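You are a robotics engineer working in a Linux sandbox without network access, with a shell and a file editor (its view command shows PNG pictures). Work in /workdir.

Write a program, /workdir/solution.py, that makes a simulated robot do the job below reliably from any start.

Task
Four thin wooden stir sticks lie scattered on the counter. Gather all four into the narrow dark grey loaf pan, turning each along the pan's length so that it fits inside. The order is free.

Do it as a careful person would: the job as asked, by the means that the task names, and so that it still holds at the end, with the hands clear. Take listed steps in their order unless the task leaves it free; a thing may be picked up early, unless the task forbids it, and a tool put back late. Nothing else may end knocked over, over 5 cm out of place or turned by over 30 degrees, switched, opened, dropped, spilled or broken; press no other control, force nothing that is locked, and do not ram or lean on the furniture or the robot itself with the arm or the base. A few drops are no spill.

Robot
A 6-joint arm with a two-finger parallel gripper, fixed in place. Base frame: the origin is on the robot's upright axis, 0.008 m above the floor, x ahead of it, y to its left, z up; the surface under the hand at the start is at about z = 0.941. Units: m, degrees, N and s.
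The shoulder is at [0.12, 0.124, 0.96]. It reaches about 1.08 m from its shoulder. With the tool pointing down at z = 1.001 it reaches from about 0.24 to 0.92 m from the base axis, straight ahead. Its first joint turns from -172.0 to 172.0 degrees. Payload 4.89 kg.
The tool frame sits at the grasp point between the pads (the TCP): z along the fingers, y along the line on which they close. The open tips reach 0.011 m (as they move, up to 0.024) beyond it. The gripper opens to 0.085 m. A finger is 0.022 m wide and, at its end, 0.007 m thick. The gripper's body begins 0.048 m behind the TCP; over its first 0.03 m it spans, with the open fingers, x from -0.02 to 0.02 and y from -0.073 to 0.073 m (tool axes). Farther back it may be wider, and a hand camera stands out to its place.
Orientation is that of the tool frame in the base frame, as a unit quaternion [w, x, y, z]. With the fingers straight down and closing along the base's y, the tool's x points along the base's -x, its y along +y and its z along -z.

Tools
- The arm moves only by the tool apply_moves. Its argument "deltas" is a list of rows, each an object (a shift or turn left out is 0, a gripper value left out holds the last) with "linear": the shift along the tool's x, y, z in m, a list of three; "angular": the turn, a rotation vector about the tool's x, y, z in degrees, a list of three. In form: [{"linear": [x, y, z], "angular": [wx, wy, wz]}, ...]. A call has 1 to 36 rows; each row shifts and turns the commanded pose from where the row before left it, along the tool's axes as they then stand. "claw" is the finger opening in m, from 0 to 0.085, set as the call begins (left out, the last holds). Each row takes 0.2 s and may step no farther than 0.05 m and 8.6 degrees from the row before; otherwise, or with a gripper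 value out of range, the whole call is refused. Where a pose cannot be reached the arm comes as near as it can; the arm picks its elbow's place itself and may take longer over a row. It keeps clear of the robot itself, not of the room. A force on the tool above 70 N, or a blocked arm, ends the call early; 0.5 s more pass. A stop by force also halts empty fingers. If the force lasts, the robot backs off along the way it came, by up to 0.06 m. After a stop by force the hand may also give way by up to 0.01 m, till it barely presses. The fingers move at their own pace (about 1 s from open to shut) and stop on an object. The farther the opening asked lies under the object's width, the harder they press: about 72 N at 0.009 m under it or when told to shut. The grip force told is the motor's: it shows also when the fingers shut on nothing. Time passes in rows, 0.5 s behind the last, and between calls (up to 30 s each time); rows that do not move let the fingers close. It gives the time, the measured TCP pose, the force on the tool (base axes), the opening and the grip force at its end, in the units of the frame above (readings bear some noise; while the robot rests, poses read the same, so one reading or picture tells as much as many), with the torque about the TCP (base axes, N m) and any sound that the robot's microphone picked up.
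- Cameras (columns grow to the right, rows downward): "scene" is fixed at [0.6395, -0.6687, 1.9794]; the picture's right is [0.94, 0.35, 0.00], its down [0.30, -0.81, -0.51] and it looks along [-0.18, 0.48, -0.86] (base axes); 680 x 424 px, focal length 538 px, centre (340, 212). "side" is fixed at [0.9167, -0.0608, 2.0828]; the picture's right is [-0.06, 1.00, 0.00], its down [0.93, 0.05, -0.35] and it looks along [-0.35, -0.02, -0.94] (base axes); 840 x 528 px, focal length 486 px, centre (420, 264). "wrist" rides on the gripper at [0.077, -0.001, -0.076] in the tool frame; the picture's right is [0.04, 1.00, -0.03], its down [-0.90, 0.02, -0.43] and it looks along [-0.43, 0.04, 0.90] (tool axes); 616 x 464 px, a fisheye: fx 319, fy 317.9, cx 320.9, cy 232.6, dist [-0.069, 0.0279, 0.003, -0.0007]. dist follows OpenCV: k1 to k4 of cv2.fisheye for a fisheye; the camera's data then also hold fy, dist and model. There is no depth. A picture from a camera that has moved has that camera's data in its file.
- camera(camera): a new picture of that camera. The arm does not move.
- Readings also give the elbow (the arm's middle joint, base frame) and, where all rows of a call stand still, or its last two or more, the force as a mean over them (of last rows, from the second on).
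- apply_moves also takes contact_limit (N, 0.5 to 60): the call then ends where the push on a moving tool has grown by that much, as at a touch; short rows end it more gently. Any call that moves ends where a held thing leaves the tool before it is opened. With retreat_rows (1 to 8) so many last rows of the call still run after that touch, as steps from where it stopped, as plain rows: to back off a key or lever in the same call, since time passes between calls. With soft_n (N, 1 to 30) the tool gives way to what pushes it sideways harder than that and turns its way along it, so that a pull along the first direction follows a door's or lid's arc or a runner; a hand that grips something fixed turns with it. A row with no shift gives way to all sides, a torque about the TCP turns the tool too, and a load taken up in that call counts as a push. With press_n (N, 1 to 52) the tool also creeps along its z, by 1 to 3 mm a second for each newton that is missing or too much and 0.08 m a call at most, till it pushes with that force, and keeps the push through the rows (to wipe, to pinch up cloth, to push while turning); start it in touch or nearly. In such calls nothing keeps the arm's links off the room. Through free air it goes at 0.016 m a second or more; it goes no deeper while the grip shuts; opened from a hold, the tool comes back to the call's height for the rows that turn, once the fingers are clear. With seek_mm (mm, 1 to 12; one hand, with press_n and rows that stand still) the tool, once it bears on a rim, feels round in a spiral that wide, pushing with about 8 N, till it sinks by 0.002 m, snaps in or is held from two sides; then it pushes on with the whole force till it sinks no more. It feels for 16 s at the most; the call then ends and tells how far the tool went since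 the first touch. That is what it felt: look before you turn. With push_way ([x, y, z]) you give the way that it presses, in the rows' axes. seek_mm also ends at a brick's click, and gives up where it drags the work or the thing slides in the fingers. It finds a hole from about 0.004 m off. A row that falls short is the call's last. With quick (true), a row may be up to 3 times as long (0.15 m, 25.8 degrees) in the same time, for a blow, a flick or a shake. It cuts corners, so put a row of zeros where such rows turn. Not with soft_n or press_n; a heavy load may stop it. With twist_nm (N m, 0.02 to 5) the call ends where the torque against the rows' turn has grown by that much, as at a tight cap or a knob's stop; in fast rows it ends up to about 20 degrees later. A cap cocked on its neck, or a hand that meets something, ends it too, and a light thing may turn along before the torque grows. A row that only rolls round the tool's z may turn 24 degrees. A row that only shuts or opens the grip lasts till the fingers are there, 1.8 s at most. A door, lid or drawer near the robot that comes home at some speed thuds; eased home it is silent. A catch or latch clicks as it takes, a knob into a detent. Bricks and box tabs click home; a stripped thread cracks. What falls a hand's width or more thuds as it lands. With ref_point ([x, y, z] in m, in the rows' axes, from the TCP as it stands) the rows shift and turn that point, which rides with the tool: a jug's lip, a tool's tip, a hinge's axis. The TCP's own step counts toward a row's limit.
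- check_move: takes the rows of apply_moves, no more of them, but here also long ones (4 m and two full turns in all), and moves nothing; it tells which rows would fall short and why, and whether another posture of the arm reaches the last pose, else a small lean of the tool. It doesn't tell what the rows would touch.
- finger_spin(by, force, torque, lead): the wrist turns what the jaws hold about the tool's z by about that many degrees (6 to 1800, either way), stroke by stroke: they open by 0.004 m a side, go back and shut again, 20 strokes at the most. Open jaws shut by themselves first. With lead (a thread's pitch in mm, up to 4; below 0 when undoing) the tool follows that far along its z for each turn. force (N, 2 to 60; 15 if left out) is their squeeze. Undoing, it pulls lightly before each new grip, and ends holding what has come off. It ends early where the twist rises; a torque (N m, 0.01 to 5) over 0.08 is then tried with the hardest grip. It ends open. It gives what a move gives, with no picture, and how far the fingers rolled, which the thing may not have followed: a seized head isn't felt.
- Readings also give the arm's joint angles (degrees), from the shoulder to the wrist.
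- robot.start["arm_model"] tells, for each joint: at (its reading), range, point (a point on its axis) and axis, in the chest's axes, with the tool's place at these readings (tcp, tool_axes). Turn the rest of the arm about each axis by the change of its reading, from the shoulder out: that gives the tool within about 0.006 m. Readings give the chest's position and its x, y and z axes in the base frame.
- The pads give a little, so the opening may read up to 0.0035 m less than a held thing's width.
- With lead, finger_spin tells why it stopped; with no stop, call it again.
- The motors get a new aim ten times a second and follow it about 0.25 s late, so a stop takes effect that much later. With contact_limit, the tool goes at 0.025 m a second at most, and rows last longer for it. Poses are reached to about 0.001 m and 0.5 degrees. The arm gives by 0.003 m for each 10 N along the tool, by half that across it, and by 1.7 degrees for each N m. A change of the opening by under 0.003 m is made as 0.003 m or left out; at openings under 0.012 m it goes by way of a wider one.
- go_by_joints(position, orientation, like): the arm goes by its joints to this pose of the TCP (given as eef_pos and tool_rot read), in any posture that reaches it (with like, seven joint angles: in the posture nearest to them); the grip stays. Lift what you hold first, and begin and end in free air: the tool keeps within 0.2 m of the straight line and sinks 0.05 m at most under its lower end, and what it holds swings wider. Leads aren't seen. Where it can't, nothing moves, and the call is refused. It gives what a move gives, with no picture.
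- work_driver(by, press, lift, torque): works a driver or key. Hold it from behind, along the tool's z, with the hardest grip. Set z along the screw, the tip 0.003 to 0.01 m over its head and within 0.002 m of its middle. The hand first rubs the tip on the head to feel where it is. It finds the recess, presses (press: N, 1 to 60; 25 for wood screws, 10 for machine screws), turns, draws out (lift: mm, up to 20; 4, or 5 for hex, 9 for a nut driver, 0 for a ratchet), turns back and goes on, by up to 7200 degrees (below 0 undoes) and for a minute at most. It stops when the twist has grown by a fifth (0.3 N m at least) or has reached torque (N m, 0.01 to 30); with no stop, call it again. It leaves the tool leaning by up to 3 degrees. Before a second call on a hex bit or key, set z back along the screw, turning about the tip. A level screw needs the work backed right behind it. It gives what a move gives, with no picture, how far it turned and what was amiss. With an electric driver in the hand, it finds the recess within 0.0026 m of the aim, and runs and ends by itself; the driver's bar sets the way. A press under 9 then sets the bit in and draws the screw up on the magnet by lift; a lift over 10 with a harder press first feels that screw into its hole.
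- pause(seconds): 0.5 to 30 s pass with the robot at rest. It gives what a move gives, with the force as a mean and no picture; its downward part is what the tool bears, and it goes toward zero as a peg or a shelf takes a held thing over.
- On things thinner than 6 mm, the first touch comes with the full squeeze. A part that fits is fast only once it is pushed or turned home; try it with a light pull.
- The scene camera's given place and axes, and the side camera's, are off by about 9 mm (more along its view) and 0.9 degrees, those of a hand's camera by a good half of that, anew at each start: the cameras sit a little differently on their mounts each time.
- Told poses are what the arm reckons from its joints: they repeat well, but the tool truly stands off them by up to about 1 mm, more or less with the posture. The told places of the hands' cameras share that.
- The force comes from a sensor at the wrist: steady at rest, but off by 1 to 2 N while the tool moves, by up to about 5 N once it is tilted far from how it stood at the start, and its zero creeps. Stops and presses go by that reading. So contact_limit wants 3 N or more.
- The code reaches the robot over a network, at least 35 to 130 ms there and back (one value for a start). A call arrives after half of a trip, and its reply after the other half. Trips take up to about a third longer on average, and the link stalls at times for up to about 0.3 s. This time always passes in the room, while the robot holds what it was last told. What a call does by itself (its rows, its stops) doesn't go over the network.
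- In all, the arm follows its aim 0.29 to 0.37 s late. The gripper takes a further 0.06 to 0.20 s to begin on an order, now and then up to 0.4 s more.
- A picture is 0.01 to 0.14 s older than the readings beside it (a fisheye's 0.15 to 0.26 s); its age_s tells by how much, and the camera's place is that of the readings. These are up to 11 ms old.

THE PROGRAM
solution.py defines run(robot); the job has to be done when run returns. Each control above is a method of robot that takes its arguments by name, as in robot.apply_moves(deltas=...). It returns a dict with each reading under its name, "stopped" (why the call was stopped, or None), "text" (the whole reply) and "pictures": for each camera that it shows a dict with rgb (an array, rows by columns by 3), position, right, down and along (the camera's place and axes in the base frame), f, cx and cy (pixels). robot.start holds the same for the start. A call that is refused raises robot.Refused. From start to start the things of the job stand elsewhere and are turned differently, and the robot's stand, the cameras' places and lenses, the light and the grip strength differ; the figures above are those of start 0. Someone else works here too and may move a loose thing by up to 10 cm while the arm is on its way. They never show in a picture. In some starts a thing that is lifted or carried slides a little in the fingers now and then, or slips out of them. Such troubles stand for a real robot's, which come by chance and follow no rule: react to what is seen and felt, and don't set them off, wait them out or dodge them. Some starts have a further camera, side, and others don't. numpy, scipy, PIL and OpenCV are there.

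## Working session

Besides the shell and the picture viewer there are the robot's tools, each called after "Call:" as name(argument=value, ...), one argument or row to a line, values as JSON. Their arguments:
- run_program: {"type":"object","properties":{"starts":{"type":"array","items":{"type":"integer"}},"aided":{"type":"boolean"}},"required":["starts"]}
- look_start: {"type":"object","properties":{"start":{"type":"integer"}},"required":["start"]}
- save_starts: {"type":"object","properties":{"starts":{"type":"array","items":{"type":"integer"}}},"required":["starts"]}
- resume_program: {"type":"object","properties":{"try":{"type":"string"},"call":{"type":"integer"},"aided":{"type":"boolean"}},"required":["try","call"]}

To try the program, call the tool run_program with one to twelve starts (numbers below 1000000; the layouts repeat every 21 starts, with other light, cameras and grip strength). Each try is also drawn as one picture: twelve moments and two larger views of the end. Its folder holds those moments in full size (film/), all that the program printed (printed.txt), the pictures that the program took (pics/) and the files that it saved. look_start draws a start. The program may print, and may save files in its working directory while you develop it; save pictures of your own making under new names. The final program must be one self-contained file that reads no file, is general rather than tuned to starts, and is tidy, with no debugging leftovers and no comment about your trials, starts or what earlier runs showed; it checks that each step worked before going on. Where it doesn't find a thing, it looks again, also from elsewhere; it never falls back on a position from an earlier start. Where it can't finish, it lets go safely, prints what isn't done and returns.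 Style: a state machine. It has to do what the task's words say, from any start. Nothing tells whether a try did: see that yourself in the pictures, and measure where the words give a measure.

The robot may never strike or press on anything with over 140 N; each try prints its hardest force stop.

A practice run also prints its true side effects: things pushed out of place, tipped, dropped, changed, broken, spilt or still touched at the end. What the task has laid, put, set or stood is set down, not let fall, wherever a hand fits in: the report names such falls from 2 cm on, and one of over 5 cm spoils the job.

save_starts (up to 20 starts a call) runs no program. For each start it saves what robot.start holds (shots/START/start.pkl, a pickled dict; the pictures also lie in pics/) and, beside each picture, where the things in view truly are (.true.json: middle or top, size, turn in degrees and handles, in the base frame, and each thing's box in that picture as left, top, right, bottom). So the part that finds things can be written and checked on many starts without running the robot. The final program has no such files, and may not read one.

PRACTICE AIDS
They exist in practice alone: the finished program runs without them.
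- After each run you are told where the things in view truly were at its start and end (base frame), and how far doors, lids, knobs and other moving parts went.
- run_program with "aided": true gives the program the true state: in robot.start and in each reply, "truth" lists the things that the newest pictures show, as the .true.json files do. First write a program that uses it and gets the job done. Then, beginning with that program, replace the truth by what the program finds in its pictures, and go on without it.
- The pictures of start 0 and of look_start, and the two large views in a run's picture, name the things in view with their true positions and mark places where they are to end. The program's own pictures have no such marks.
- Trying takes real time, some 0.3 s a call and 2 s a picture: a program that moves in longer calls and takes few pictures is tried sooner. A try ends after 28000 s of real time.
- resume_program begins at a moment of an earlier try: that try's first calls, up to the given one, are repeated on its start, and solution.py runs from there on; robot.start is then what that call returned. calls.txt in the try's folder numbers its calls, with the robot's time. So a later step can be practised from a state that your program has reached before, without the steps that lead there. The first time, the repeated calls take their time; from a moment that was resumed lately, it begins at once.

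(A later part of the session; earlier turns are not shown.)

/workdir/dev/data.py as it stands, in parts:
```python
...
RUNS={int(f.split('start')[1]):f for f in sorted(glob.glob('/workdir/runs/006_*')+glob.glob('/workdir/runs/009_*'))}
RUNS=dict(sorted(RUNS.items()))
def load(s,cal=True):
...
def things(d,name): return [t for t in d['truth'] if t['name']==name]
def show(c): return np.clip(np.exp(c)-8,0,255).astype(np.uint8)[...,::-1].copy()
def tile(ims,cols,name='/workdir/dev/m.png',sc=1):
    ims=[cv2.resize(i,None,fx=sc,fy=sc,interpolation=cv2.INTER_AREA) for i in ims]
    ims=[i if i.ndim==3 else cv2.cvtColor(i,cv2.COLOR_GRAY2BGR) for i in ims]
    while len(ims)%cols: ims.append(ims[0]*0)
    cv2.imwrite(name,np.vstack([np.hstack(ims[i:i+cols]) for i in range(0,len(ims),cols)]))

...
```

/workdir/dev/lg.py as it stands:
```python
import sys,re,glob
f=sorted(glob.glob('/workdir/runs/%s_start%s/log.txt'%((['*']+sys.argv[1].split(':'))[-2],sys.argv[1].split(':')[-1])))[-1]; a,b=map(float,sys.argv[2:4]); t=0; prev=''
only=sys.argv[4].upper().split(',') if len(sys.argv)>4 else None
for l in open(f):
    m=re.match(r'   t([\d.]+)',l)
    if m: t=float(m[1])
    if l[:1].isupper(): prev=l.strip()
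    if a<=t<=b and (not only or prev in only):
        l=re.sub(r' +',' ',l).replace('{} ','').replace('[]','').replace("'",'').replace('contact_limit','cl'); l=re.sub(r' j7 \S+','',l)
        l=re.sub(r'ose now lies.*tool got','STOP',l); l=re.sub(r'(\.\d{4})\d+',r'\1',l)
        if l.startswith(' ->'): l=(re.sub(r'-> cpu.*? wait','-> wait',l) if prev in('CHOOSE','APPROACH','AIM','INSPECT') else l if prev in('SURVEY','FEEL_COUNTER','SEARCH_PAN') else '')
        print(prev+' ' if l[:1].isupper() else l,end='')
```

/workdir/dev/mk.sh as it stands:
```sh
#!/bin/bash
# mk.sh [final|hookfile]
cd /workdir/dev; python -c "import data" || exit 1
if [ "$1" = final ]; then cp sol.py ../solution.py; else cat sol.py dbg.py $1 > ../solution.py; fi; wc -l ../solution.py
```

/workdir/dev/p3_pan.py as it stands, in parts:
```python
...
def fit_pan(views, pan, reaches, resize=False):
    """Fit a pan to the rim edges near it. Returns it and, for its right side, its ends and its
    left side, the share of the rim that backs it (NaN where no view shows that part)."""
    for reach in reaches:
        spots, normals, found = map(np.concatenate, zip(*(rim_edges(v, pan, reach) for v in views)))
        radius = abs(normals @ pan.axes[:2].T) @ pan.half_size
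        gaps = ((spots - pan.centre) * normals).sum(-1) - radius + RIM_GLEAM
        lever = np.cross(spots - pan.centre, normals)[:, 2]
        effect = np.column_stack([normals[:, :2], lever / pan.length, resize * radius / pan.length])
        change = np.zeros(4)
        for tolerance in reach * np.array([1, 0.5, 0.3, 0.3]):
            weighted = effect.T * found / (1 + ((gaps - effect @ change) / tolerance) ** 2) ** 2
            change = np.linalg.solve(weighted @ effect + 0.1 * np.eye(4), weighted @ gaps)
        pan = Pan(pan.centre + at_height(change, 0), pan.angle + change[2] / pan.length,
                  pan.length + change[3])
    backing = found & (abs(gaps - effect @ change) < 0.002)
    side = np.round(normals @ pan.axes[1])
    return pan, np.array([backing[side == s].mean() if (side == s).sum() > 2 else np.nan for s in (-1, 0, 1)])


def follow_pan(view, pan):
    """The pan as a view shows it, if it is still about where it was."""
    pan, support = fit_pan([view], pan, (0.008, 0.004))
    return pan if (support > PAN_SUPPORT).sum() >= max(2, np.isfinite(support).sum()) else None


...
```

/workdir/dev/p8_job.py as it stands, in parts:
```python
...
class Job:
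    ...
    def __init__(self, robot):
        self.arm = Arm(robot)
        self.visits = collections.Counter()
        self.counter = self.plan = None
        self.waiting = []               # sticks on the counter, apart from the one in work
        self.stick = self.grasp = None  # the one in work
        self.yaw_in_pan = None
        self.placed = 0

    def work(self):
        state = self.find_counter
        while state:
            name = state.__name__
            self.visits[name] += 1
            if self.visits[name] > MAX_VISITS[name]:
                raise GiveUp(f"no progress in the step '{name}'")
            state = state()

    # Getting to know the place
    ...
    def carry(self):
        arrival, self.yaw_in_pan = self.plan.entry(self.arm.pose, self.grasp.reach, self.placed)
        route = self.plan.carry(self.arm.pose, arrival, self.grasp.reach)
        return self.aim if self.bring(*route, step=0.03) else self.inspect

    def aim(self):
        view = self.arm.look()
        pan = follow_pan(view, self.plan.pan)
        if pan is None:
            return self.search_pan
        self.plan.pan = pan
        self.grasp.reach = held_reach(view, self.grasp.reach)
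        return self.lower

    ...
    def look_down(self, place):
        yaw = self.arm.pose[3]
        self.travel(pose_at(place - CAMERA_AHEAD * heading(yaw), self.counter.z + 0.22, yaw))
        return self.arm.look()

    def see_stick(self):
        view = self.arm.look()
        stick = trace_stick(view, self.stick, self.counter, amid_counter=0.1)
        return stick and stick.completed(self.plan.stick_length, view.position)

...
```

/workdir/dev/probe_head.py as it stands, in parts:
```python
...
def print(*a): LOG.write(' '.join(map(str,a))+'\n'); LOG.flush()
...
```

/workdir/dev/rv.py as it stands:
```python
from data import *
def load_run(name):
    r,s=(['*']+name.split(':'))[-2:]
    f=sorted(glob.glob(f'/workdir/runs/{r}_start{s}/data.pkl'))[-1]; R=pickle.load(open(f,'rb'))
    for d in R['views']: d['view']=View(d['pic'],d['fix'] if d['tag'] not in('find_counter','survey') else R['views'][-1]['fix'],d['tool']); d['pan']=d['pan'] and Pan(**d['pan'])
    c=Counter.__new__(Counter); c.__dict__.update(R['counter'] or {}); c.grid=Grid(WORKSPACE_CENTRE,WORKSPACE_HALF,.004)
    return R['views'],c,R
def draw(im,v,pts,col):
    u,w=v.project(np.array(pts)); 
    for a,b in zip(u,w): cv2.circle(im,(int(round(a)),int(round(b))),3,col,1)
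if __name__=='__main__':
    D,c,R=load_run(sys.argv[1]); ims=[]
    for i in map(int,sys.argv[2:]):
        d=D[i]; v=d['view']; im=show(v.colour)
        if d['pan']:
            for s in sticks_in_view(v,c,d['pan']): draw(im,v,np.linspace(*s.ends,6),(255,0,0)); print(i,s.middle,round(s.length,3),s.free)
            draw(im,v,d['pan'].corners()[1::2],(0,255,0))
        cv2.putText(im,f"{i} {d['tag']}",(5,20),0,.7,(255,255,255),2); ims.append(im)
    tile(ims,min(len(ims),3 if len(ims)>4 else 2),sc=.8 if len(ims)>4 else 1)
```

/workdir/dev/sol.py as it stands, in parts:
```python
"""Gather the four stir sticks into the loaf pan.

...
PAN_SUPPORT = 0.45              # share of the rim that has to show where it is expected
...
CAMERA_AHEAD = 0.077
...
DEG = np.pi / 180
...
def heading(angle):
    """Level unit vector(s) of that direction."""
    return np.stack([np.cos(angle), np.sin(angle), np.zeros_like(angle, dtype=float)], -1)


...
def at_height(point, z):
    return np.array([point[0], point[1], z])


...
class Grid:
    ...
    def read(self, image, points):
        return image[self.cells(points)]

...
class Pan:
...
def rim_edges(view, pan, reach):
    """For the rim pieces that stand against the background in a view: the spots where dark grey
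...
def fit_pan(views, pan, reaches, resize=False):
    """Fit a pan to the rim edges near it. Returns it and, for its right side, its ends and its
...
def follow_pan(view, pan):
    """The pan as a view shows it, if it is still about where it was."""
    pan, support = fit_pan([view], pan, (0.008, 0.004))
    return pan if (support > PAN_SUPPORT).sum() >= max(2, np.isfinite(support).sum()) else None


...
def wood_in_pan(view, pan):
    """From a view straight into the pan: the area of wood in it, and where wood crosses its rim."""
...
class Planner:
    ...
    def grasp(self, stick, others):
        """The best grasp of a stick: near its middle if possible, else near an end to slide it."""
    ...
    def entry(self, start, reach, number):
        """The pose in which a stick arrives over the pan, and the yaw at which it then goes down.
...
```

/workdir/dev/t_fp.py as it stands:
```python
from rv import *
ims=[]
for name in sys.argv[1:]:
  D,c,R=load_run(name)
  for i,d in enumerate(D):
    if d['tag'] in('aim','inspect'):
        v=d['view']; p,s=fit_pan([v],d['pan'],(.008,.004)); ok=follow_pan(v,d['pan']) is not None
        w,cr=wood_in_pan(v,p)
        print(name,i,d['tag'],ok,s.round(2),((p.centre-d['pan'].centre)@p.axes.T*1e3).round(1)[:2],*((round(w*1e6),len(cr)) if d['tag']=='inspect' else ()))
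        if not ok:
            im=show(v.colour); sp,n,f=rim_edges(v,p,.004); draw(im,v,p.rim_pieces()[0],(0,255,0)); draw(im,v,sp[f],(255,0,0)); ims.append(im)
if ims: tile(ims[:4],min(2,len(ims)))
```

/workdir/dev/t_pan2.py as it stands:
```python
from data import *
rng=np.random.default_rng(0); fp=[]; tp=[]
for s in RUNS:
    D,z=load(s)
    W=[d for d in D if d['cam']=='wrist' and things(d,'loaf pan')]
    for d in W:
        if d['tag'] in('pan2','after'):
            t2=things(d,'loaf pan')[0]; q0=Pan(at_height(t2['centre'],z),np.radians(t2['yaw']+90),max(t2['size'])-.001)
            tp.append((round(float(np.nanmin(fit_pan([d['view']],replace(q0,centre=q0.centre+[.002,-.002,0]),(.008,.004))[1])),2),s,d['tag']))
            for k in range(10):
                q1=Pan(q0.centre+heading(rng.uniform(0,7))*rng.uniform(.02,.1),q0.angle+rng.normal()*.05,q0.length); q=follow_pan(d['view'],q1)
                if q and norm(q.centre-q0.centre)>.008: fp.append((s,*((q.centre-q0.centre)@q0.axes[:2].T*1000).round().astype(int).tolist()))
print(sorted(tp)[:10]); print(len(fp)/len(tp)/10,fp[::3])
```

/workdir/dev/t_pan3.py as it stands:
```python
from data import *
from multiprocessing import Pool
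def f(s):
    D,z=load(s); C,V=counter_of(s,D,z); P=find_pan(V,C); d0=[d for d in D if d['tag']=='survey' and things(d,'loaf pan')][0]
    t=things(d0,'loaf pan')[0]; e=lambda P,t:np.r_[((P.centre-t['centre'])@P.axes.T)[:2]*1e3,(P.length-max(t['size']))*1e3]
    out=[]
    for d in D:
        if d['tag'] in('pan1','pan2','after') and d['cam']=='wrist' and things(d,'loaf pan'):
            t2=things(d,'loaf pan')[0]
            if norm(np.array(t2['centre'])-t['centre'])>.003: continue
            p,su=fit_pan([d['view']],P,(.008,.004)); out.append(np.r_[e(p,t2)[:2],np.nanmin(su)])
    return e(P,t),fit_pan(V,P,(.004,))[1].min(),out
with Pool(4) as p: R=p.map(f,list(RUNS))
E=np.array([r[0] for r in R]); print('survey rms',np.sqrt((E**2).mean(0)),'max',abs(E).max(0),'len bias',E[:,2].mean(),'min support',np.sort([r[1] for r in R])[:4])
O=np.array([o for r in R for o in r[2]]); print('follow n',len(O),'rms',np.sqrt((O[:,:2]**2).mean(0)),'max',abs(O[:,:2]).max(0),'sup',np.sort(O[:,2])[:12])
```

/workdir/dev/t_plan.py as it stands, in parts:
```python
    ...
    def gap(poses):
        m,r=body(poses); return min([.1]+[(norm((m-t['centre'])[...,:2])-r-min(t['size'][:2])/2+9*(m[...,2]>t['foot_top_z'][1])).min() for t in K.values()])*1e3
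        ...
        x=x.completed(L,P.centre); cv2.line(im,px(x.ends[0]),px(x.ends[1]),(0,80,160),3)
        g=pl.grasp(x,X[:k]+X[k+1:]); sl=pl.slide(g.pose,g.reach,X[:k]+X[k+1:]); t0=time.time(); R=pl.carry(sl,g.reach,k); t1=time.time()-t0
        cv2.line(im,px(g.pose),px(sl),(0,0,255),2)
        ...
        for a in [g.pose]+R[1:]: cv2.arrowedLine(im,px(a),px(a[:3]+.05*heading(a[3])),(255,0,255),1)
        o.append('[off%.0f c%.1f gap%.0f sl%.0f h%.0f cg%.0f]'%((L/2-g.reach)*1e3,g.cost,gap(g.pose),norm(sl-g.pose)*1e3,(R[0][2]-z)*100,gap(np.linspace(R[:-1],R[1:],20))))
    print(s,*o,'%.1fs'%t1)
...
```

```bash
cd /workdir/dev && cat > t_pan4.py <<'E'
from data import *
ims=[];o=[]
for s in RUNS:
    D,z=load(s)
    for d in D:
        if d['tag'] in('pan1','pan2','after') and d['cam']=='wrist' and things(d,'loaf pan'):
            t2=things(d,'loaf pan')[0]; q0=Pan(at_height(t2['centre'],z),np.radians(t2['yaw']+90),max(t2['size'])-.001); v=d['view']
            p,su=fit_pan([v],q0,(.008,.004))
            if follow_pan(v,q0) is None:
                o.append((s,d['tag'],su.round(2).tolist()))
                im=show(v.colour); sp,n,f=rim_edges(v,p,.004); draw(im,v,sp[~f],(0,0,255)); draw(im,v,sp[f],(255,0,0)); cv2.putText(im,f"{s} {d['tag']}",(5,20),0,.7,(255,255,255),2); ims.append(im[:330,130:500])
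print(o)
if ims: tile(ims[:8],4)
E
python t_pan4.py
```

```text
Traceback (most recent call last):
  File "/workdir/dev/t_pan4.py", line 11, in <module>
    im=show(v.colour); sp,n,f=rim_edges(v,p,.004); draw(im,v,sp[~f],(0,0,255)); draw(im,v,sp[f],(255,0,0)); cv2.putText(im,f"{s} {d['tag']}",(5,20),0,.7,(255,255,255),2); ims.append(im[:330,130:500])
                                                   ^^^^
NameError: name 'draw' is not defined
```

View /workdir/dev/m.png

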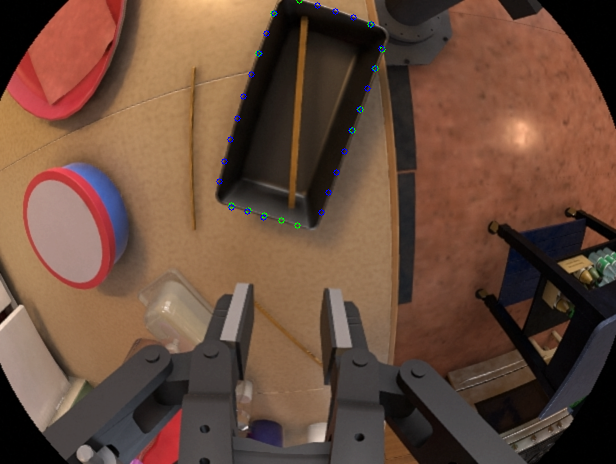

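```bash
cd /workdir/dev && sed -i 's/^from data import \*/from rv import */' t_pan4.py && python t_pan4.py
```

```text
[(2, 'pan2', [1.0, 1.0, 0.0]), (4, 'after', [0.14, 0.8, 1.0]), (4, 'after', [1.0, 0.75, 0.33]), (4, 'after', [0.43, 0.8, 1.0]), (6, 'pan2', [1.0, 1.0, 0.0]), (14, 'pan2', [1.0, nan, 0.38]), (19, 'pan2', [0.33, 1.0, 1.0])]
```

View /workdir/dev/m.png

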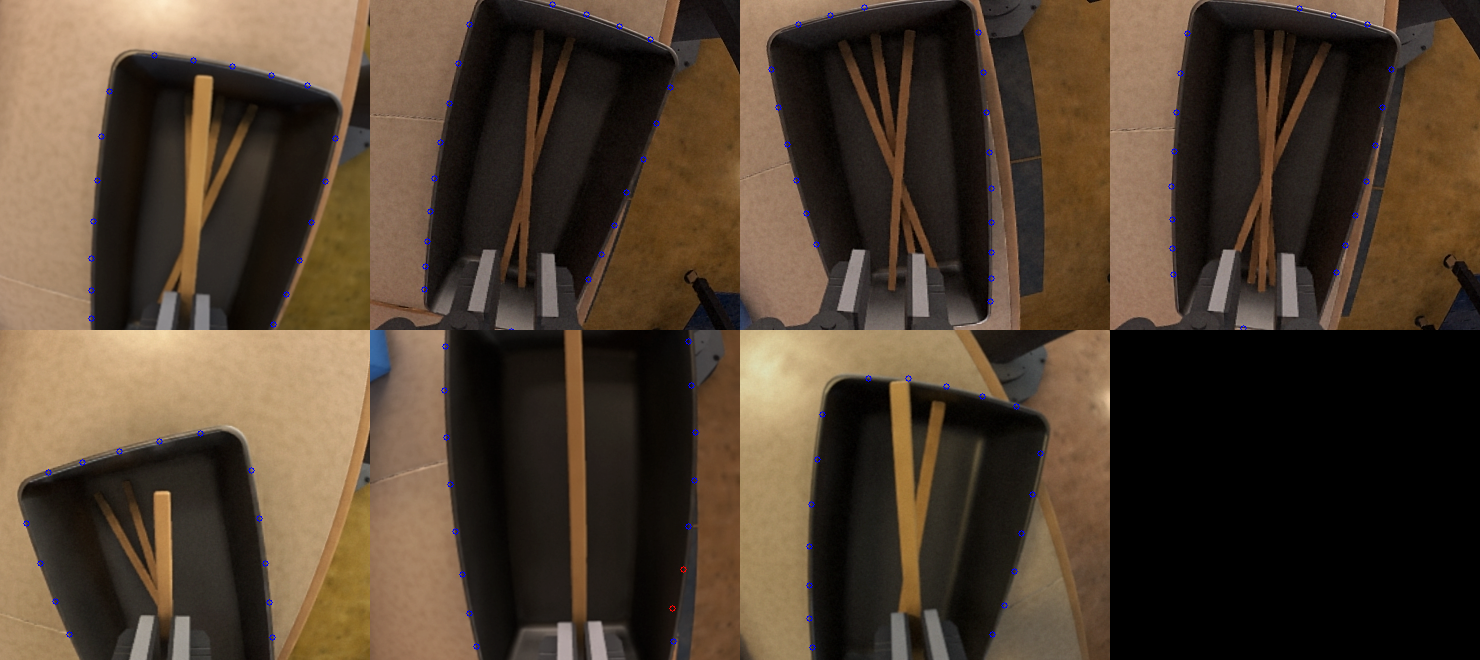

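```bash
cd /workdir/dev && sed -i 's/abs(gaps - effect @ change) < 0.002)/abs(gaps - effect @ change) < 0.0035)/; s/reach \* np.array(\[1, 0.5, 0.3, 0.3\])/np.maximum(reach * np.array([1, 0.5, 0.3, 0.3]), 0.003)/' p3_pan.py && python t_pan4.py && python t_pan2.py && python t_pan3.py
python - <<'E'
s=open('p8_job.py').read()
s=s.replace("place - CAMERA_AHEAD * heading(yaw), self.counter.z + 0.22","place - (CAMERA_AHEAD - 0.015) * heading(yaw), self.counter.z + 0.22")
open('p8_job.py','w').write(s)
s=open('t_plan.py').read()
s=s.replace("R=pl.carry(sl,g.reach,k)","a_,y_=pl.entry(sl,g.reach,k); R=pl.carry(sl,a_,g.reach)").replace("cg%.0f]'%(","cg%.0f x%.0f]'%(").replace("gap(np.linspace(R[:-1],R[1:],20))))","gap(np.linspace(R[:-1],R[1:],20)),(a_[3]-y_)/DEG))")
open('t_plan.py','w').write(s)
E
python t_plan.py 0 13 17 5 14 12 10 1 2>&1 | tail -8
```

```text
[]
[(0.5, 5, 'pan2'), (0.6, 1, 'pan2'), (0.67, 14, 'after'), (0.67, 14, 'after'), (0.67, 16, 'after'), (0.71, 8, 'after'), (0.75, 14, 'pan2'), (0.8, 8, 'after'), (0.8, 19, 'pan2'), (0.83, 1, 'after')]
0.06083333333333333 [(0, 47, -1), (0, 65, -3), (1, 19, 0), (1, -26, -1), (2, -1, 22), (3, 55, 1), (3, 25, -1), (4, 55, -1), (4, -87, 1), (5, 64, -3), (6, -45, 1), (8, -26, 0), (9, 99, -2), (9, 59, -2), (9, 58, -2), (10, -98, 2), (10, -66, -1), (13, -57, -1), (14, 51, 1), (16, -2, 28), (16, 52, 32), (17, -60, 0), (17, 79, 24), (17, 94, 1), (19, -35, -2)]
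survey rms [0.8548 0.4771 1.4115] max [1.703  1.0291 2.4087] len bias -1.1728314028914122 min support [0.7561 0.7925 0.8537 0.8846]
follow n 157 rms [0.9591 0.6674] max [3.2544 2.1257] sup [0.5    0.6    0.625  0.6667 0.6667 0.7143 0.7143 0.8    0.8    0.8    0.8    0.8   ]
0 [off9 c0.0 gap27 sl0 h9 cg27 x80] [off0 c2.6 gap1 sl30 h9 cg27 x-80] [off9 c0.0 gap56 sl30 h9 cg100 x80] [off19 c0.0 gap62 sl0 h9 cg100 x-80] 0.7s
13 [off14 c0.0 gap100 sl0 h9 cg100 x80] [off37 c0.1 gap100 sl70 h9 cg100 x-80] [off19 c0.0 gap79 sl30 h9 cg100 x80] [off42 c7.9 gap35 sl30 h9 cg100 x80] 0.7s
17 [off10 c0.0 gap70 sl0 h22 cg100 x80] [off10 c0.0 gap100 sl0 h22 cg100 x-80] [off39 c0.6 gap36 sl10 h9 cg88 x80] [off-5 c5.6 gap70 sl50 h9 cg100 x-80] 0.7s
5 [off15 c0.0 gap100 sl50 h9 cg100 x80] [off-41 c0.8 gap32 sl20 h22 cg100 x-80] [off10 c0.0 gap100 sl0 h9 cg100 x80] [off41 c3.0 gap17 sl80 h22 cg100 x-80] 0.7s
14 [off8 c0.0 gap95 sl0 h8 cg100 x80] [off47 c0.2 gap55 sl20 h8 cg100 x-80] [off13 c0.3 gap42 sl20 h8 cg100 x80] [off-25 c0.2 gap23 sl0 h8 cg40 x-80] 0.7s
12 [off10 c0.0 gap96 sl50 h8 cg100 x80] [off10 c0.0 gap87 sl0 h8 cg100 x-80] [off5 c0.0 gap34 sl0 h8 cg81 x80] [off-29 c0.2 gap49 sl40 h8 cg76 x-80] 0.7s
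10 [off10 c0.0 gap88 sl50 h8 cg100 x80] [off10 c0.0 gap87 sl0 h8 cg100 x-80] [off10 c0.0 gap81 sl0 h8 cg100 x80] [off10 c0.0 gap42 sl0 h8 cg79 x-80] 0.6s
1 [off9 c0.0 gap86 sl40 h8 cg100 x80] [off9 c0.0 gap100 sl0 h8 cg100 x-80] [off33 c1.3 gap64 sl60 h8 cg96 x80] [off33 c0.2 gap49 sl30 h8 cg89 x-80] 0.7s
```

```bash
cd /workdir/dev && for t in 0.25 0.35; do sed -i -E "s/rise.max\(1\)\[shown\] > [0-9.]+/rise.max(1)[shown] > $t/" p3_pan.py; python t_pan2.py | cut -c1-300; done; python t_pan3.py; python t_fp.py 010:12; python t_plan.py 17 5 0 13 >/dev/null
```

```text
[(0.17, 14, 'after'), (0.33, 14, 'after'), (0.5, 5, 'pan2'), (0.5, 13, 'after'), (0.5, 14, 'after'), (0.5, 17, 'after'), (0.5, 19, 'pan2'), (0.56, 12, 'after'), (0.57, 8, 'after'), (0.57, 17, 'after')]
0.04833333333333333 [(0, 47, -1), (0, 36, -1), (1, 67, 0), (3, 43, 1), (3, 46, -1), (3, 62, -1), (4, 21, 0), (5, 64, -3), (6, -45, 1), (8, -56, 0), (9, 53, 0), (9, -48, -1), (10, 56, -2), (10, -50, 2), (13, 91, -2), (14, 51, 1), (16, 39, 0), (17, 74, 4), (17, -76, 0), (19, 52, 1)]
[(0.0, 14, 'after'), (0.14, 8, 'after'), (0.17, 8, 'after'), (0.17, 12, 'after'), (0.17, 14, 'after'), (0.2, 8, 'pan2'), (0.33, 12, 'after'), (0.33, 13, 'after'), (0.33, 14, 'after'), (0.33, 17, 'after')]
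0.035833333333333335 [(0, 47, -1), (0, 36, -1), (1, 67, 0), (3, 43, 1), (3, 46, -1), (4, 55, -1), (4, 65, 0), (5, -21, 1), (6, -50, 1), (9, 99, -2), (9, -48, -1), (10, -73, 0), (13, -57, -2), (17, -60, 0), (17, -48, 0)]
010:12 38 aim True [1. 1. 1.] [-1.   1.3]
010:12 39 inspect False [1.   0.67 0.44] [0.5 0.3] 1527 0
010:12 53 aim True [1.  0.8 1. ] [-0.4  0.1]
010:12 54 inspect False [1.   0.56 0.44] [-1.3 -0.4] 2058 0
010:12 78 inspect False [1.   0.7  0.33] [0.1 0.4] 2170 0
010:12 99 aim True [1.  1.  0.6] [-0.1  1.9]
010:12 100 inspect False [1.   0.7  0.33] [ 0.1 -0.2] 3646 7multiprocessing.pool.RemoteTraceback: 
"""
Traceback (most recent call last):
  File "/workdir/dev/t_pan3.py", line 11, in f
    p,su=fit_pan([d['view']],P,(.008,.004)); out.append(np.r_[e(p,t2)[:2],np.nanmin(su)])
         ~~~~~~~^^^^^^^^^^^^^^^^^^^^^^^^^^^
  File "/workdir/dev/sol.py", line 433, in fit_pan
    spots, normals, found = map(np.concatenate, zip(*(rim_edges(v, pan, reach) for v in views)))
                                                ~~~^^^^^^^^^^^^^^^^^^^^^^^^^^^^^^^^^^^^^^^^^^^^
  File "/workdir/dev/sol.py", line 433, in <genexpr>
    spots, normals, found = map(np.concatenate, zip(*(rim_edges(v, pan, reach) for v in views)))
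                                                      ~~~~~~~~~^^^^^^^^^^^^^^^
  File "/workdir/dev/sol.py", line 415, in rim_edges
    middles, normals = pan.rim_pieces()
                       ^^^^^^^^^^^^^^
AttributeError: 'NoneType' object has no attribute 'rim_pieces'
"""

The above exception was the direct cause of the following exception:

Traceback (most recent call last):
  File "/workdir/dev/t_pan3.py", line 13, in <module>
    with Pool(4) as p: R=p.map(f,list(RUNS))
                         ~~~~~^^^^^^^^^^^^^^
AttributeError: 'NoneType' object has no attribute 'rim_pieces'
Traceback (most recent call last):
  File "/workdir/dev/t_plan.py", line 4, in <module>
    D,z=load(s); C,V=counter_of(s,D,z); P=find_pan(V,C); S=Space(C,P)
                                                           ~~~~~^^^^^
  File "/workdir/dev/sol.py", line 665, in __init__
    dark = valid & (counter.darkness(colour) > 0) & grid.hull(view.cast(pan.corners(), counter.z))
                                                                        ^^^^^^^^^^^
AttributeError: 'NoneType' object has no attribute 'corners'
```

View /workdir/dev/m.png

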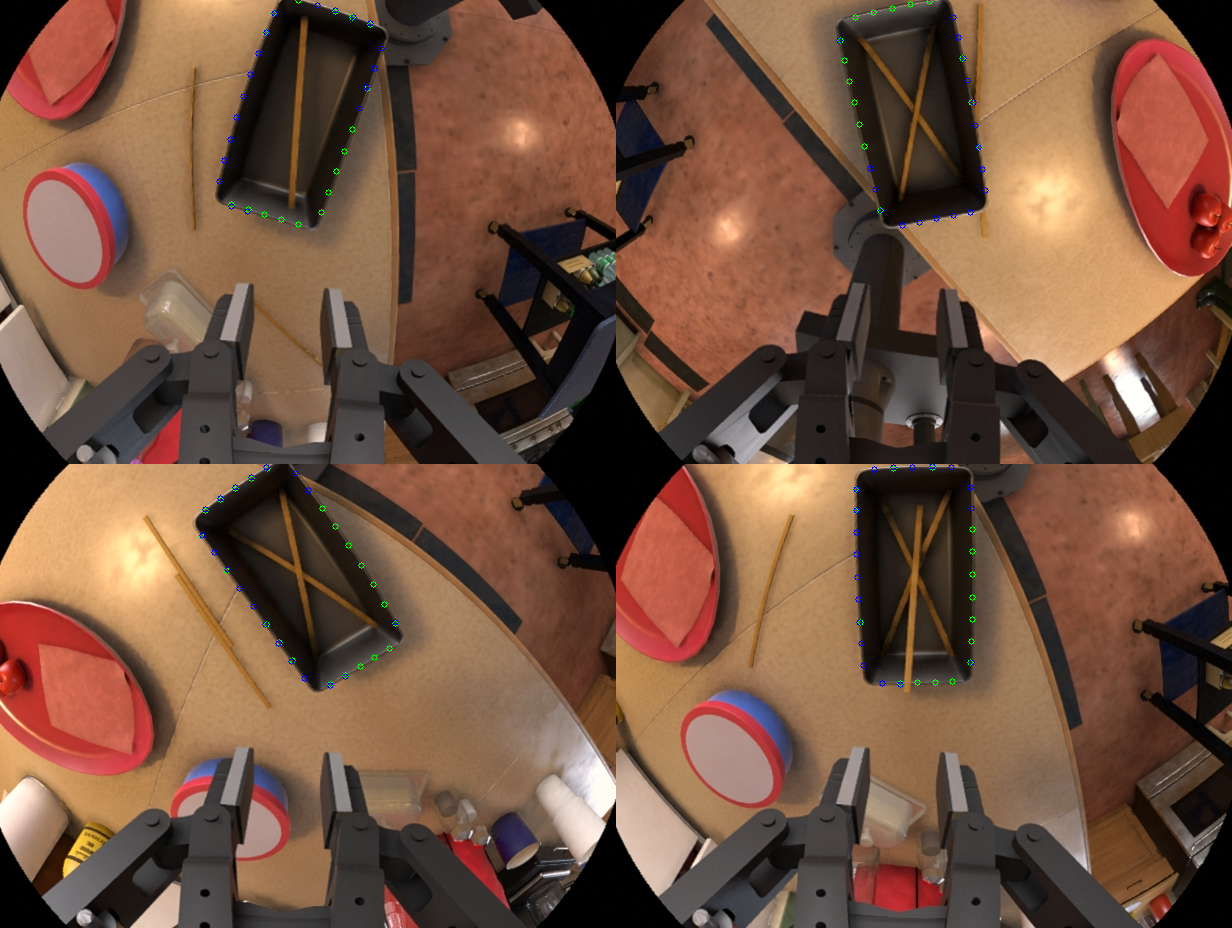

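```bash
cd /workdir/dev && sed -i -E "s/rise.max\(1\)\[shown\] > [0-9.]+/rise.max(1)[shown] > 0.15/" p3_pan.py && python - <<'E'
def sub(f,a,b):
    s=open(f).read(); assert s.count(a)==1,(f,a,s.count(a)); open(f,'w').write(s.replace(a,b))
sub('p3_pan.py','''    return pan if (support > PAN_SUPPORT).sum() >= max(2, np.isfinite(support).sum()) else None''',
'''    right, ends, left = support > PAN_SUPPORT
    return pan if ends and (right or left) and not (support <= PAN_SUPPORT).any() else None''')
sub('p8_job.py','''        pan = follow_pan(view, self.plan.pan)
        if pan is None:
            return self.search_pan
        self.plan.pan = pan
        self.grasp.reach''','''        if not self.see_pan(view):
            return self.search_pan
        self.grasp.reach''')
sub('p8_job.py','''        pan = follow_pan(view, self.plan.pan)
        if pan is None:
            return self.search_pan
        self.plan.pan = pan
        wood, crossings = wood_in_pan(view, pan)''','''        if not self.see_pan(view):
            return self.search_pan
        wood, crossings = wood_in_pan(view, self.plan.pan)''')
sub('p8_job.py','''    def see_stick(self):''','''    def see_pan(self, view):
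        """Whether the pan's place is sure, by this view or by the search just before it."""
        pan = follow_pan(view, self.plan.pan)
        self.plan.pan = pan or self.plan.pan
        return pan is not None or self.previous == self.search_pan

    def see_stick(self):''')
sub('p8_job.py','''            state = state()
''','''            state, self.previous = state(), state
''')
sub('p8_job.py','''        self.counter = self.plan = None
''','''        self.previous = None            # state
        self.counter = self.plan = None
''')
E
python t_pan2.py | cut -c1-300; python t_pan4.py; python t_plan.py 17 5 0 13
```

```text
[(0.5, 5, 'pan2'), (0.6, 1, 'pan2'), (0.67, 14, 'after'), (0.67, 14, 'after'), (0.67, 16, 'after'), (0.71, 8, 'after'), (0.75, 14, 'pan2'), (0.8, 8, 'after'), (0.8, 19, 'pan2'), (0.83, 1, 'after')]
0.003333333333333333 [(2, -1, 22), (16, -2, 28)]
[(0, 'pan1', [1.0, nan, 1.0]), (0, 'pan2', [1.0, nan, 1.0]), (0, 'after', [1.0, nan, 1.0]), (0, 'pan1', [1.0, nan, 1.0]), (0, 'pan2', [1.0, nan, 1.0]), (4, 'pan2', [1.0, nan, 1.0]), (4, 'pan2', [1.0, nan, 1.0]), (4, 'pan2', [1.0, nan, 1.0]), (4, 'pan2', [1.0, nan, 1.0]), (5, 'pan2', [1.0, nan, 1.0]), (5, 'pan2', [1.0, nan, 0.5]), (8, 'pan2', [1.0, nan, 1.0]), (12, 'pan2', [1.0, nan, 1.0]), (14, 'pan2', [1.0, nan, 0.62])]
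17 [off10 c0.0 gap70 sl0 h22 cg100 x80] [off10 c0.0 gap100 sl0 h22 cg100 x-80] [off39 c0.6 gap36 sl10 h9 cg88 x80] [off-5 c5.6 gap70 sl50 h9 cg100 x-80] 0.7s
5 [off15 c0.0 gap100 sl50 h9 cg100 x80] [off-41 c0.8 gap32 sl20 h22 cg100 x-80] [off10 c0.0 gap100 sl0 h9 cg100 x80] [off41 c3.0 gap17 sl80 h22 cg100 x-80] 0.6s
0 [off9 c0.0 gap27 sl0 h9 cg27 x80] [off0 c2.6 gap1 sl30 h9 cg27 x-80] [off9 c0.0 gap56 sl30 h9 cg100 x80] [off19 c0.0 gap62 sl0 h9 cg100 x-80] 0.7s
13 [off14 c0.0 gap100 sl0 h9 cg100 x80] [off37 c0.1 gap100 sl70 h9 cg100 x-80] [off19 c0.0 gap79 sl30 h9 cg100 x80] [off42 c7.9 gap35 sl30 h9 cg100 x80] 0.7s
```

View /workdir/dev/m.png

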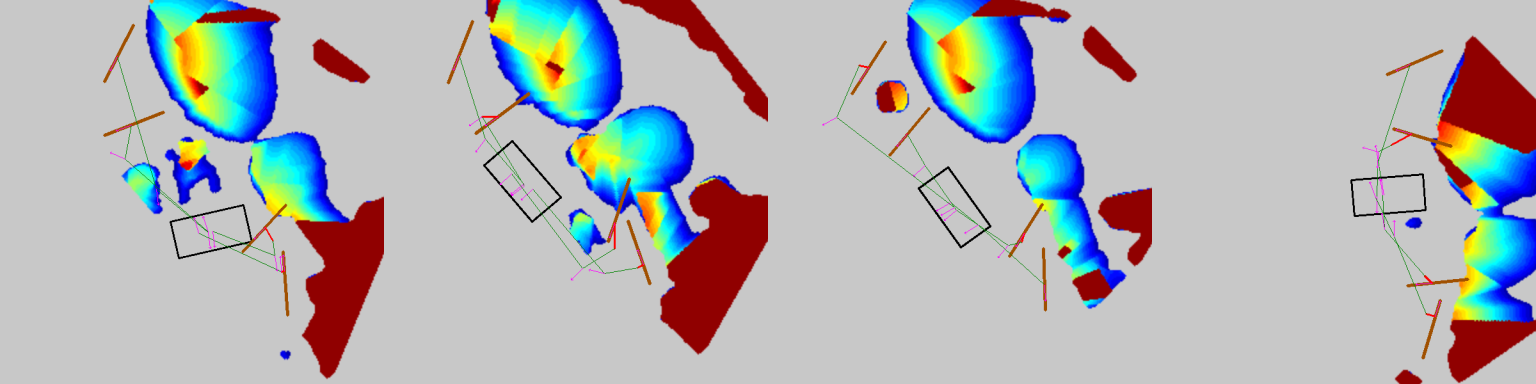

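```bash
cd /workdir/dev && ./mk.sh
```

```text
1291 ../solution.py
```

Call:
run_program(
  starts=[42,55,59,54,47,56],
)

```text
start 42: the program ran to its end; ended at 259 s after 141 calls; force stops 0; side effects: stir stick was dropped, not set down; picture: runs/013_start42/film.png
truly, at the start (base frame, m): stir stick middle [0.862, 0.211, 0.942], turned -2.0 degrees; loaf pan middle [0.582, -0.013, 0.977], turned 144.0 degrees; stir stick middle [0.44, -0.25, 0.942], turned 40.0 degrees; stir stick middle [0.314, -0.45, 0.942], turned 33.0 degrees; stir stick middle [0.806, 0.06, 0.942], turned 32.0 degrees; lid middle [0.385, -0.359, 1.22], turned 168.0 degrees; vegetable oil bottle middle [0.385, -0.359, 1.083], turned 168.0 degrees
truly, at the end (base frame, m): stir stick middle [0.862, 0.211, 0.942], turned -2.0 degrees; loaf pan middle [0.584, -0.009, 0.977], turned 145.0 degrees; stir stick middle [0.674, -0.094, 0.942], turned 149.0 degrees; stir stick middle [0.314, -0.45, 0.942], turned 33.0 degrees; stir stick middle [0.806, 0.06, 0.942], turned 32.0 degrees; tin lid middle [0.866, -0.147, 0.996], turned -87.0 degrees; cookie tin middle [0.866, -0.147, 0.971], turned -87.0 degrees; butter dish cover middle [0.95, 0.05, 0.991], turned -17.0 degrees
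Not done: only 0 of the 4 sticks were laid into the pan (the arm was stopped: stopped in row 5: the held thing left the tool; the commanded pose is now the measured one).
INIT choose approach descend grip slide carry inspect fetch inspect fetch inspect fetch set_aside search_stick choose approach descend grip slide carry aim search_pan carry inspect search_stick choose approach descend grip slide carry aim search_pan carry aim search_pan carry aim search_pan carry aim search_pan

start 55: the program ran to its end; ended at 305 s after 130 calls; force stops 0; side effects: none; picture: runs/013_start55/film.png
truly, at the start (base frame, m): stir stick middle [0.874, 0.369, 0.944], turned 18.0 degrees; loaf pan middle [0.738, -0.051, 0.978], turned 85.0 degrees; stir stick middle [0.844, -0.232, 0.944], turned 107.0 degrees; stir stick middle [0.82, -0.465, 0.944], turned 67.0 degrees; stir stick middle [0.893, 0.222, 0.944], turned 84.0 degrees
truly, at the end (base frame, m): stir stick middle [0.874, 0.369, 0.944], turned 18.0 degrees; loaf pan middle [0.738, -0.051, 0.978], turned 85.0 degrees; stir stick middle [0.844, -0.232, 0.944], turned 107.0 degrees; stir stick middle [0.82, -0.465, 0.944], turned 67.0 degrees; stir stick middle [0.729, -0.044, 1.016], turned 170.0 degrees
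Not done: only 0 of the 4 sticks were laid into the pan (no progress in the step 'search_pan').
INIT choose approach descend grip slide carry aim search_pan carry aim search_pan carry aim search_pan carry aim search_pan carry aim search_pan carry aim search_pan carry aim search_pan carry aim search_pan carry aim search_pan carry aim search_pan carry aim

start 59: the program ran to its end; ended at 69 s after 33 calls; force stops 0; side effects: none; picture: runs/013_start59/film.png
truly, at the start (base frame, m): stir stick middle [0.892, 0.225, 0.976], turned -4.0 degrees; loaf pan middle [0.659, 0.063, 1.012], turned -103.0 degrees; stir stick middle [0.418, -0.275, 0.976], turned 68.0 degrees; stir stick middle [0.37, -0.494, 0.976], turned 27.0 degrees; stir stick middle [0.825, 0.052, 0.976], turned 42.0 degrees; food can middle [0.44, -0.103, 1.031], turned 9.0 degrees; steel tumbler middle [0.578, -0.184, 1.063], turned -123.0 degrees
truly, at the end (base frame, m): stir stick middle [0.892, 0.225, 0.976], turned -4.0 degrees; loaf pan middle [0.659, 0.063, 1.012], turned -103.0 degrees; stir stick middle [0.418, -0.275, 0.976], turned 68.0 degrees; stir stick middle [0.37, -0.494, 0.976], turned 27.0 degrees; stir stick middle [0.825, 0.052, 0.976], turned 42.0 degrees; tin lid middle [0.88, -0.136, 1.036], turned -3.0 degrees; steel tumbler middle [0.578, -0.184, 1.063], turned -123.0 degrees; cookie tin middle [0.88, -0.136, 1.008], turned -3.0 degrees; butter dish cover middle [1.029, 0.062, 1.025], turned -37.0 degrees; butter middle [1.029, 0.062, 0.995], turned -37.0 degrees; jar lid middle [1.182, 0.022, 1.205], turned 18.0 degrees
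Not done: only 0 of the 4 sticks were laid into the pan (no progress in the step 'survey').
find_counter survey survey survey survey survey

start 54: the program ran to its end; ended at 205 s after 101 calls; force stops 0; side effects: none; picture: runs/013_start54/film.png
truly, at the start (base frame, m): stir stick middle [0.812, 0.185, 0.851], turned -12.0 degrees; loaf pan middle [0.568, -0.009, 0.882], turned 113.0 degrees; stir stick middle [0.441, -0.266, 0.851], turned 58.0 degrees; stir stick middle [0.365, -0.443, 0.851], turned 29.0 degrees; stir stick middle [0.729, 0.057, 0.851], turned 46.0 degrees
truly, at the end (base frame, m): stir stick middle [0.57, -0.01, 0.868], turned 92.0 degrees; loaf pan middle [0.57, -0.011, 0.882], turned 112.0 degrees; stir stick middle [0.57, -0.011, 0.862], turned 90.0 degrees; stir stick middle [0.57, -0.011, 0.859], turned 135.0 degrees; stir stick middle [0.571, -0.012, 0.865], turned -46.0 degrees; tin lid middle [0.857, -0.16, 0.906], turned -36.0 degrees; butter dish cover middle [0.887, 0.051, 0.894], turned -15.0 degrees; butter middle [0.887, 0.051, 0.868], turned -15.0 degrees; cookie tin middle [0.857, -0.16, 0.88], turned -36.0 degrees; butter dish middle [0.887, 0.051, 0.855], turned -15.0 degrees; pepper shaker middle [0.929, 0.167, 0.9], turned -40.0 degrees; jar lid middle [1.025, 0.056, 1.071], turned -40.0 degrees; napkin middle [0.654, -0.352, 0.854], its own corners [[0.549, -0.411, 0.854], [0.686, -0.465, 0.854], [0.754, -0.295, 0.859], [0.619, -0.242, 0.859]], 100% lying open; storage jar middle [1.025, 0.056, 0.963], turned -40.0 degrees; salt shaker middle [0.965, 0.21, 0.9], turned -40.0 degrees
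truly, parts that move: right white cupboard door turns from 0 (shut) to 92 (open) degrees: 0 at the start, 0 to 0 on the way, 0 at the end; third oak door turns from 0 (shut) to 105 (open) degrees: 0 at the start, 0 to 0 on the way, 0 at the end; fourth oak door turns from 0 (shut) to 105 (open) degrees: 0 at the start, 0 to 0 on the way, 0 at the end
All four sticks lie in the pan.
INIT OK OK OK OK choose

start 47: the program ran to its end; ended at 240 s after 135 calls; force stops 0; side effects: none; picture: runs/013_start47/film.png
truly, at the start (base frame, m): stir stick middle [0.796, 0.129, 0.964], turned -19.0 degrees; loaf pan middle [0.432, -0.093, 1.0], turned -40.0 degrees; stir stick middle [0.37, -0.306, 0.964], turned 54.0 degrees; stir stick middle [0.237, -0.499, 0.964], turned 21.0 degrees; stir stick middle [0.734, -0.002, 0.964], turned 19.0 degrees; jar of barley middle [0.642, -0.183, 1.053], turned -3.0 degrees
truly, at the end (base frame, m): stir stick middle [0.796, 0.129, 0.964], turned -19.0 degrees; loaf pan middle [0.432, -0.093, 1.0], turned -40.0 degrees; stir stick middle [0.37, -0.306, 0.964], turned 54.0 degrees; stir stick middle [0.445, -0.091, 1.038], turned 51.0 degrees; stir stick middle [0.734, -0.002, 0.964], turned 19.0 degrees; jar of barley middle [0.642, -0.183, 1.053], turned -3.0 degrees; spice jar middle [0.617, 0.034, 1.018], turned 71.0 degrees
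Not done: only 0 of the 4 sticks were laid into the pan (no progress in the step 'search_pan').
INIT choose approach descend grip slide carry aim search_pan carry aim search_pan carry aim search_pan carry aim search_pan carry aim search_pan carry aim search_pan carry aim search_pan carry aim search_pan carry aim search_pan carry aim search_pan carry aim

start 56: the program ran to its end; ended at 187 s after 101 calls; force stops 0; side effects: stir stick was dropped, not set down; picture: runs/013_start56/film.png
truly, at the start (base frame, m): stir stick middle [0.825, 0.121, 0.864], turned -24.0 degrees; loaf pan middle [0.515, -0.023, 0.896], turned -56.0 degrees; stir stick middle [0.391, -0.279, 0.864], turned 50.0 degrees; stir stick middle [0.26, -0.408, 0.864], turned 20.0 degrees; stir stick middle [0.737, 0.007, 0.864], turned 24.0 degrees
truly, at the end (base frame, m): stir stick middle [0.825, 0.121, 0.864], turned -24.0 degrees; loaf pan middle [0.515, -0.023, 0.896], turned -56.0 degrees; stir stick middle [0.391, -0.279, 0.864], turned 50.0 degrees; stir stick middle [0.523, -0.02, 0.931], turned 31.0 degrees; stir stick middle [0.737, 0.007, 0.864], turned 24.0 degrees; jar lid middle [0.628, -0.129, 0.949], turned -111.0 degrees; baking box middle [0.51, -0.216, 0.927], turned -45.0 degrees; jar of honey middle [0.628, -0.129, 0.908], turned -111.0 degrees; tin lid middle [0.771, -0.208, 0.916], turned -22.0 degrees
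truly, parts that move: right white cupboard door turns from 0 (shut) to 92 (open) degrees: 0 at the start, 0 to 0 on the way, 0 at the end
Not done: only 0 of the 4 sticks were laid into the pan (the arm was stopped: stopped in row 13: the held thing left the tool; the commanded pose is now the measured one).
INIT choose approach descend grip slide search_stick choose approach descend grip slide carry inspect search_stick choose approach descend grip slide carry inspect search_stick choose approach descend grip slide carry aim search_pan
```

```bash
cd /workdir/dev && sed -i 's/^        if not ok:/        if not ok and name not in globals().setdefault("seen",[]):\n            seen.append(name)/' t_fp.py && python t_fp.py 42 55 47 56 54 | awk '{k=$1; c[k]++; if (c[k]<=7 && !(($1==55||$1==47)&&c[k]>2)) print}'; python lg.py 59 0 30 | cut -c1-150
```

```text
42 13 inspect True [1. 1. 1.] [0.6 0.3] 1001 4
42 15 inspect True [1. 1. 1.] [0. 0.] 1007 8
42 17 inspect True [1. 1. 1.] [-0.2 -0. ] 1008 7
42 24 aim False [nan  1. nan] [ 3.9 -0.4]
42 28 inspect True [1. 1. 1.] [0.1 0.4] 0 0
42 34 aim False [nan  1. nan] [ 0.3 -0.8]
42 38 aim False [nan  1. nan] [ 0.5 -0. ]
55 9 aim False [nan 0.5 nan] [ 2.8 -0. ]
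55 13 aim False [nan 0.5 nan] [-0.4  0. ]
47 13 aim False [nan  1. nan] [ 0.1 -1.3]
47 17 aim False [nan  1. nan] [ 0.4 -1.5]
56 18 inspect True [1. 1. 1.] [ 0.9 -0.3] 0 0
56 24 inspect True [1. 1. 1.] [-0.2  0.3] 0 0
56 30 aim False [nan  1. nan] [-1. -0.]
54 13 aim True [1. 1. 1.] [-1.4 -0. ]
54 14 inspect True [1. 1. 1.] [ 0.3 -1.4] 876 0
54 17 aim True [1.  1.  0.8] [-0.2  0.9]
54 18 inspect True [1. 1. 1.] [ 1.  -0.2] 1852 0
54 21 aim True [1. 1. 1.] [ 1.2 -1.9]
54 22 inspect True [1. 1. 1.] [-0.2 -0. ] 1858 0
54 25 aim True [1.   1.   0.78] [0.6 1.5]
FIND_COUNTER  t1.8 n5 [ 0.3715 -0.1119 1.3716 3.1416] F [0.0, -0.4, -0.3] w 0.0853 0.0 
 t3.7 n6 [ 0.5102 -0.0797 1.3719 3.1416] F [-0.5, -0.5, 0.3] w 0.0853 0.0 
 pic 0
 t5.4 n4 [ 0.5095 -0.0004 1.3725 3.1416] F [0.0, -0.5, 0.4] w 0.0853 0.0 
 pic 1
 t7.3 n5 [0.5103 0.0799 1.3717 3.1416] F [-0.4, -0.6, 0.4] w 0.0853 0.1 
 pic 2
SURVEY  t11.3 n4 {claw: 0.085} [0.5105 0.0799 1.319 3.1416] F [-0.3, -0.2, 0.6] w 0.0853 0.1 
 t14.8 n14 [ 0.7125 -0.2538 1.3177 4.4961] F [0.5, 0.5, 0.8] w 0.0853 0.0 
 pic 3
 t17.5 n9 [0.7594 0.0002 1.3188 4.8672] F [0.2, 0.2, 0.9] w 0.0853 0.0 
 pic 4
 -> cpu 0.5 z 0.9688 wait 0 placed 0 wood 0 0
SURVEY  t19.4 n3 {claw: 0.085} [0.7594 0.0001 1.3189 4.8672] F [0.4, 0.1, 0.8] w 0.0853 0.0 
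 t27.1 n35 [ 0.8208 -0.0003 1.3192 0.8756] F [0.5, 1.5, 0.9] w 0.0853 0.0 
 pic 5
 t29.8 n9 [ 0.7751 -0.2542 1.3171 0.5273] F [0.9, 1.2, 1.6] w 0.0853 0.0 
 pic 6
 -> cpu 0.4 z 0.9688 wait 0 placed 0 wood 0 0
SURVEY 
```

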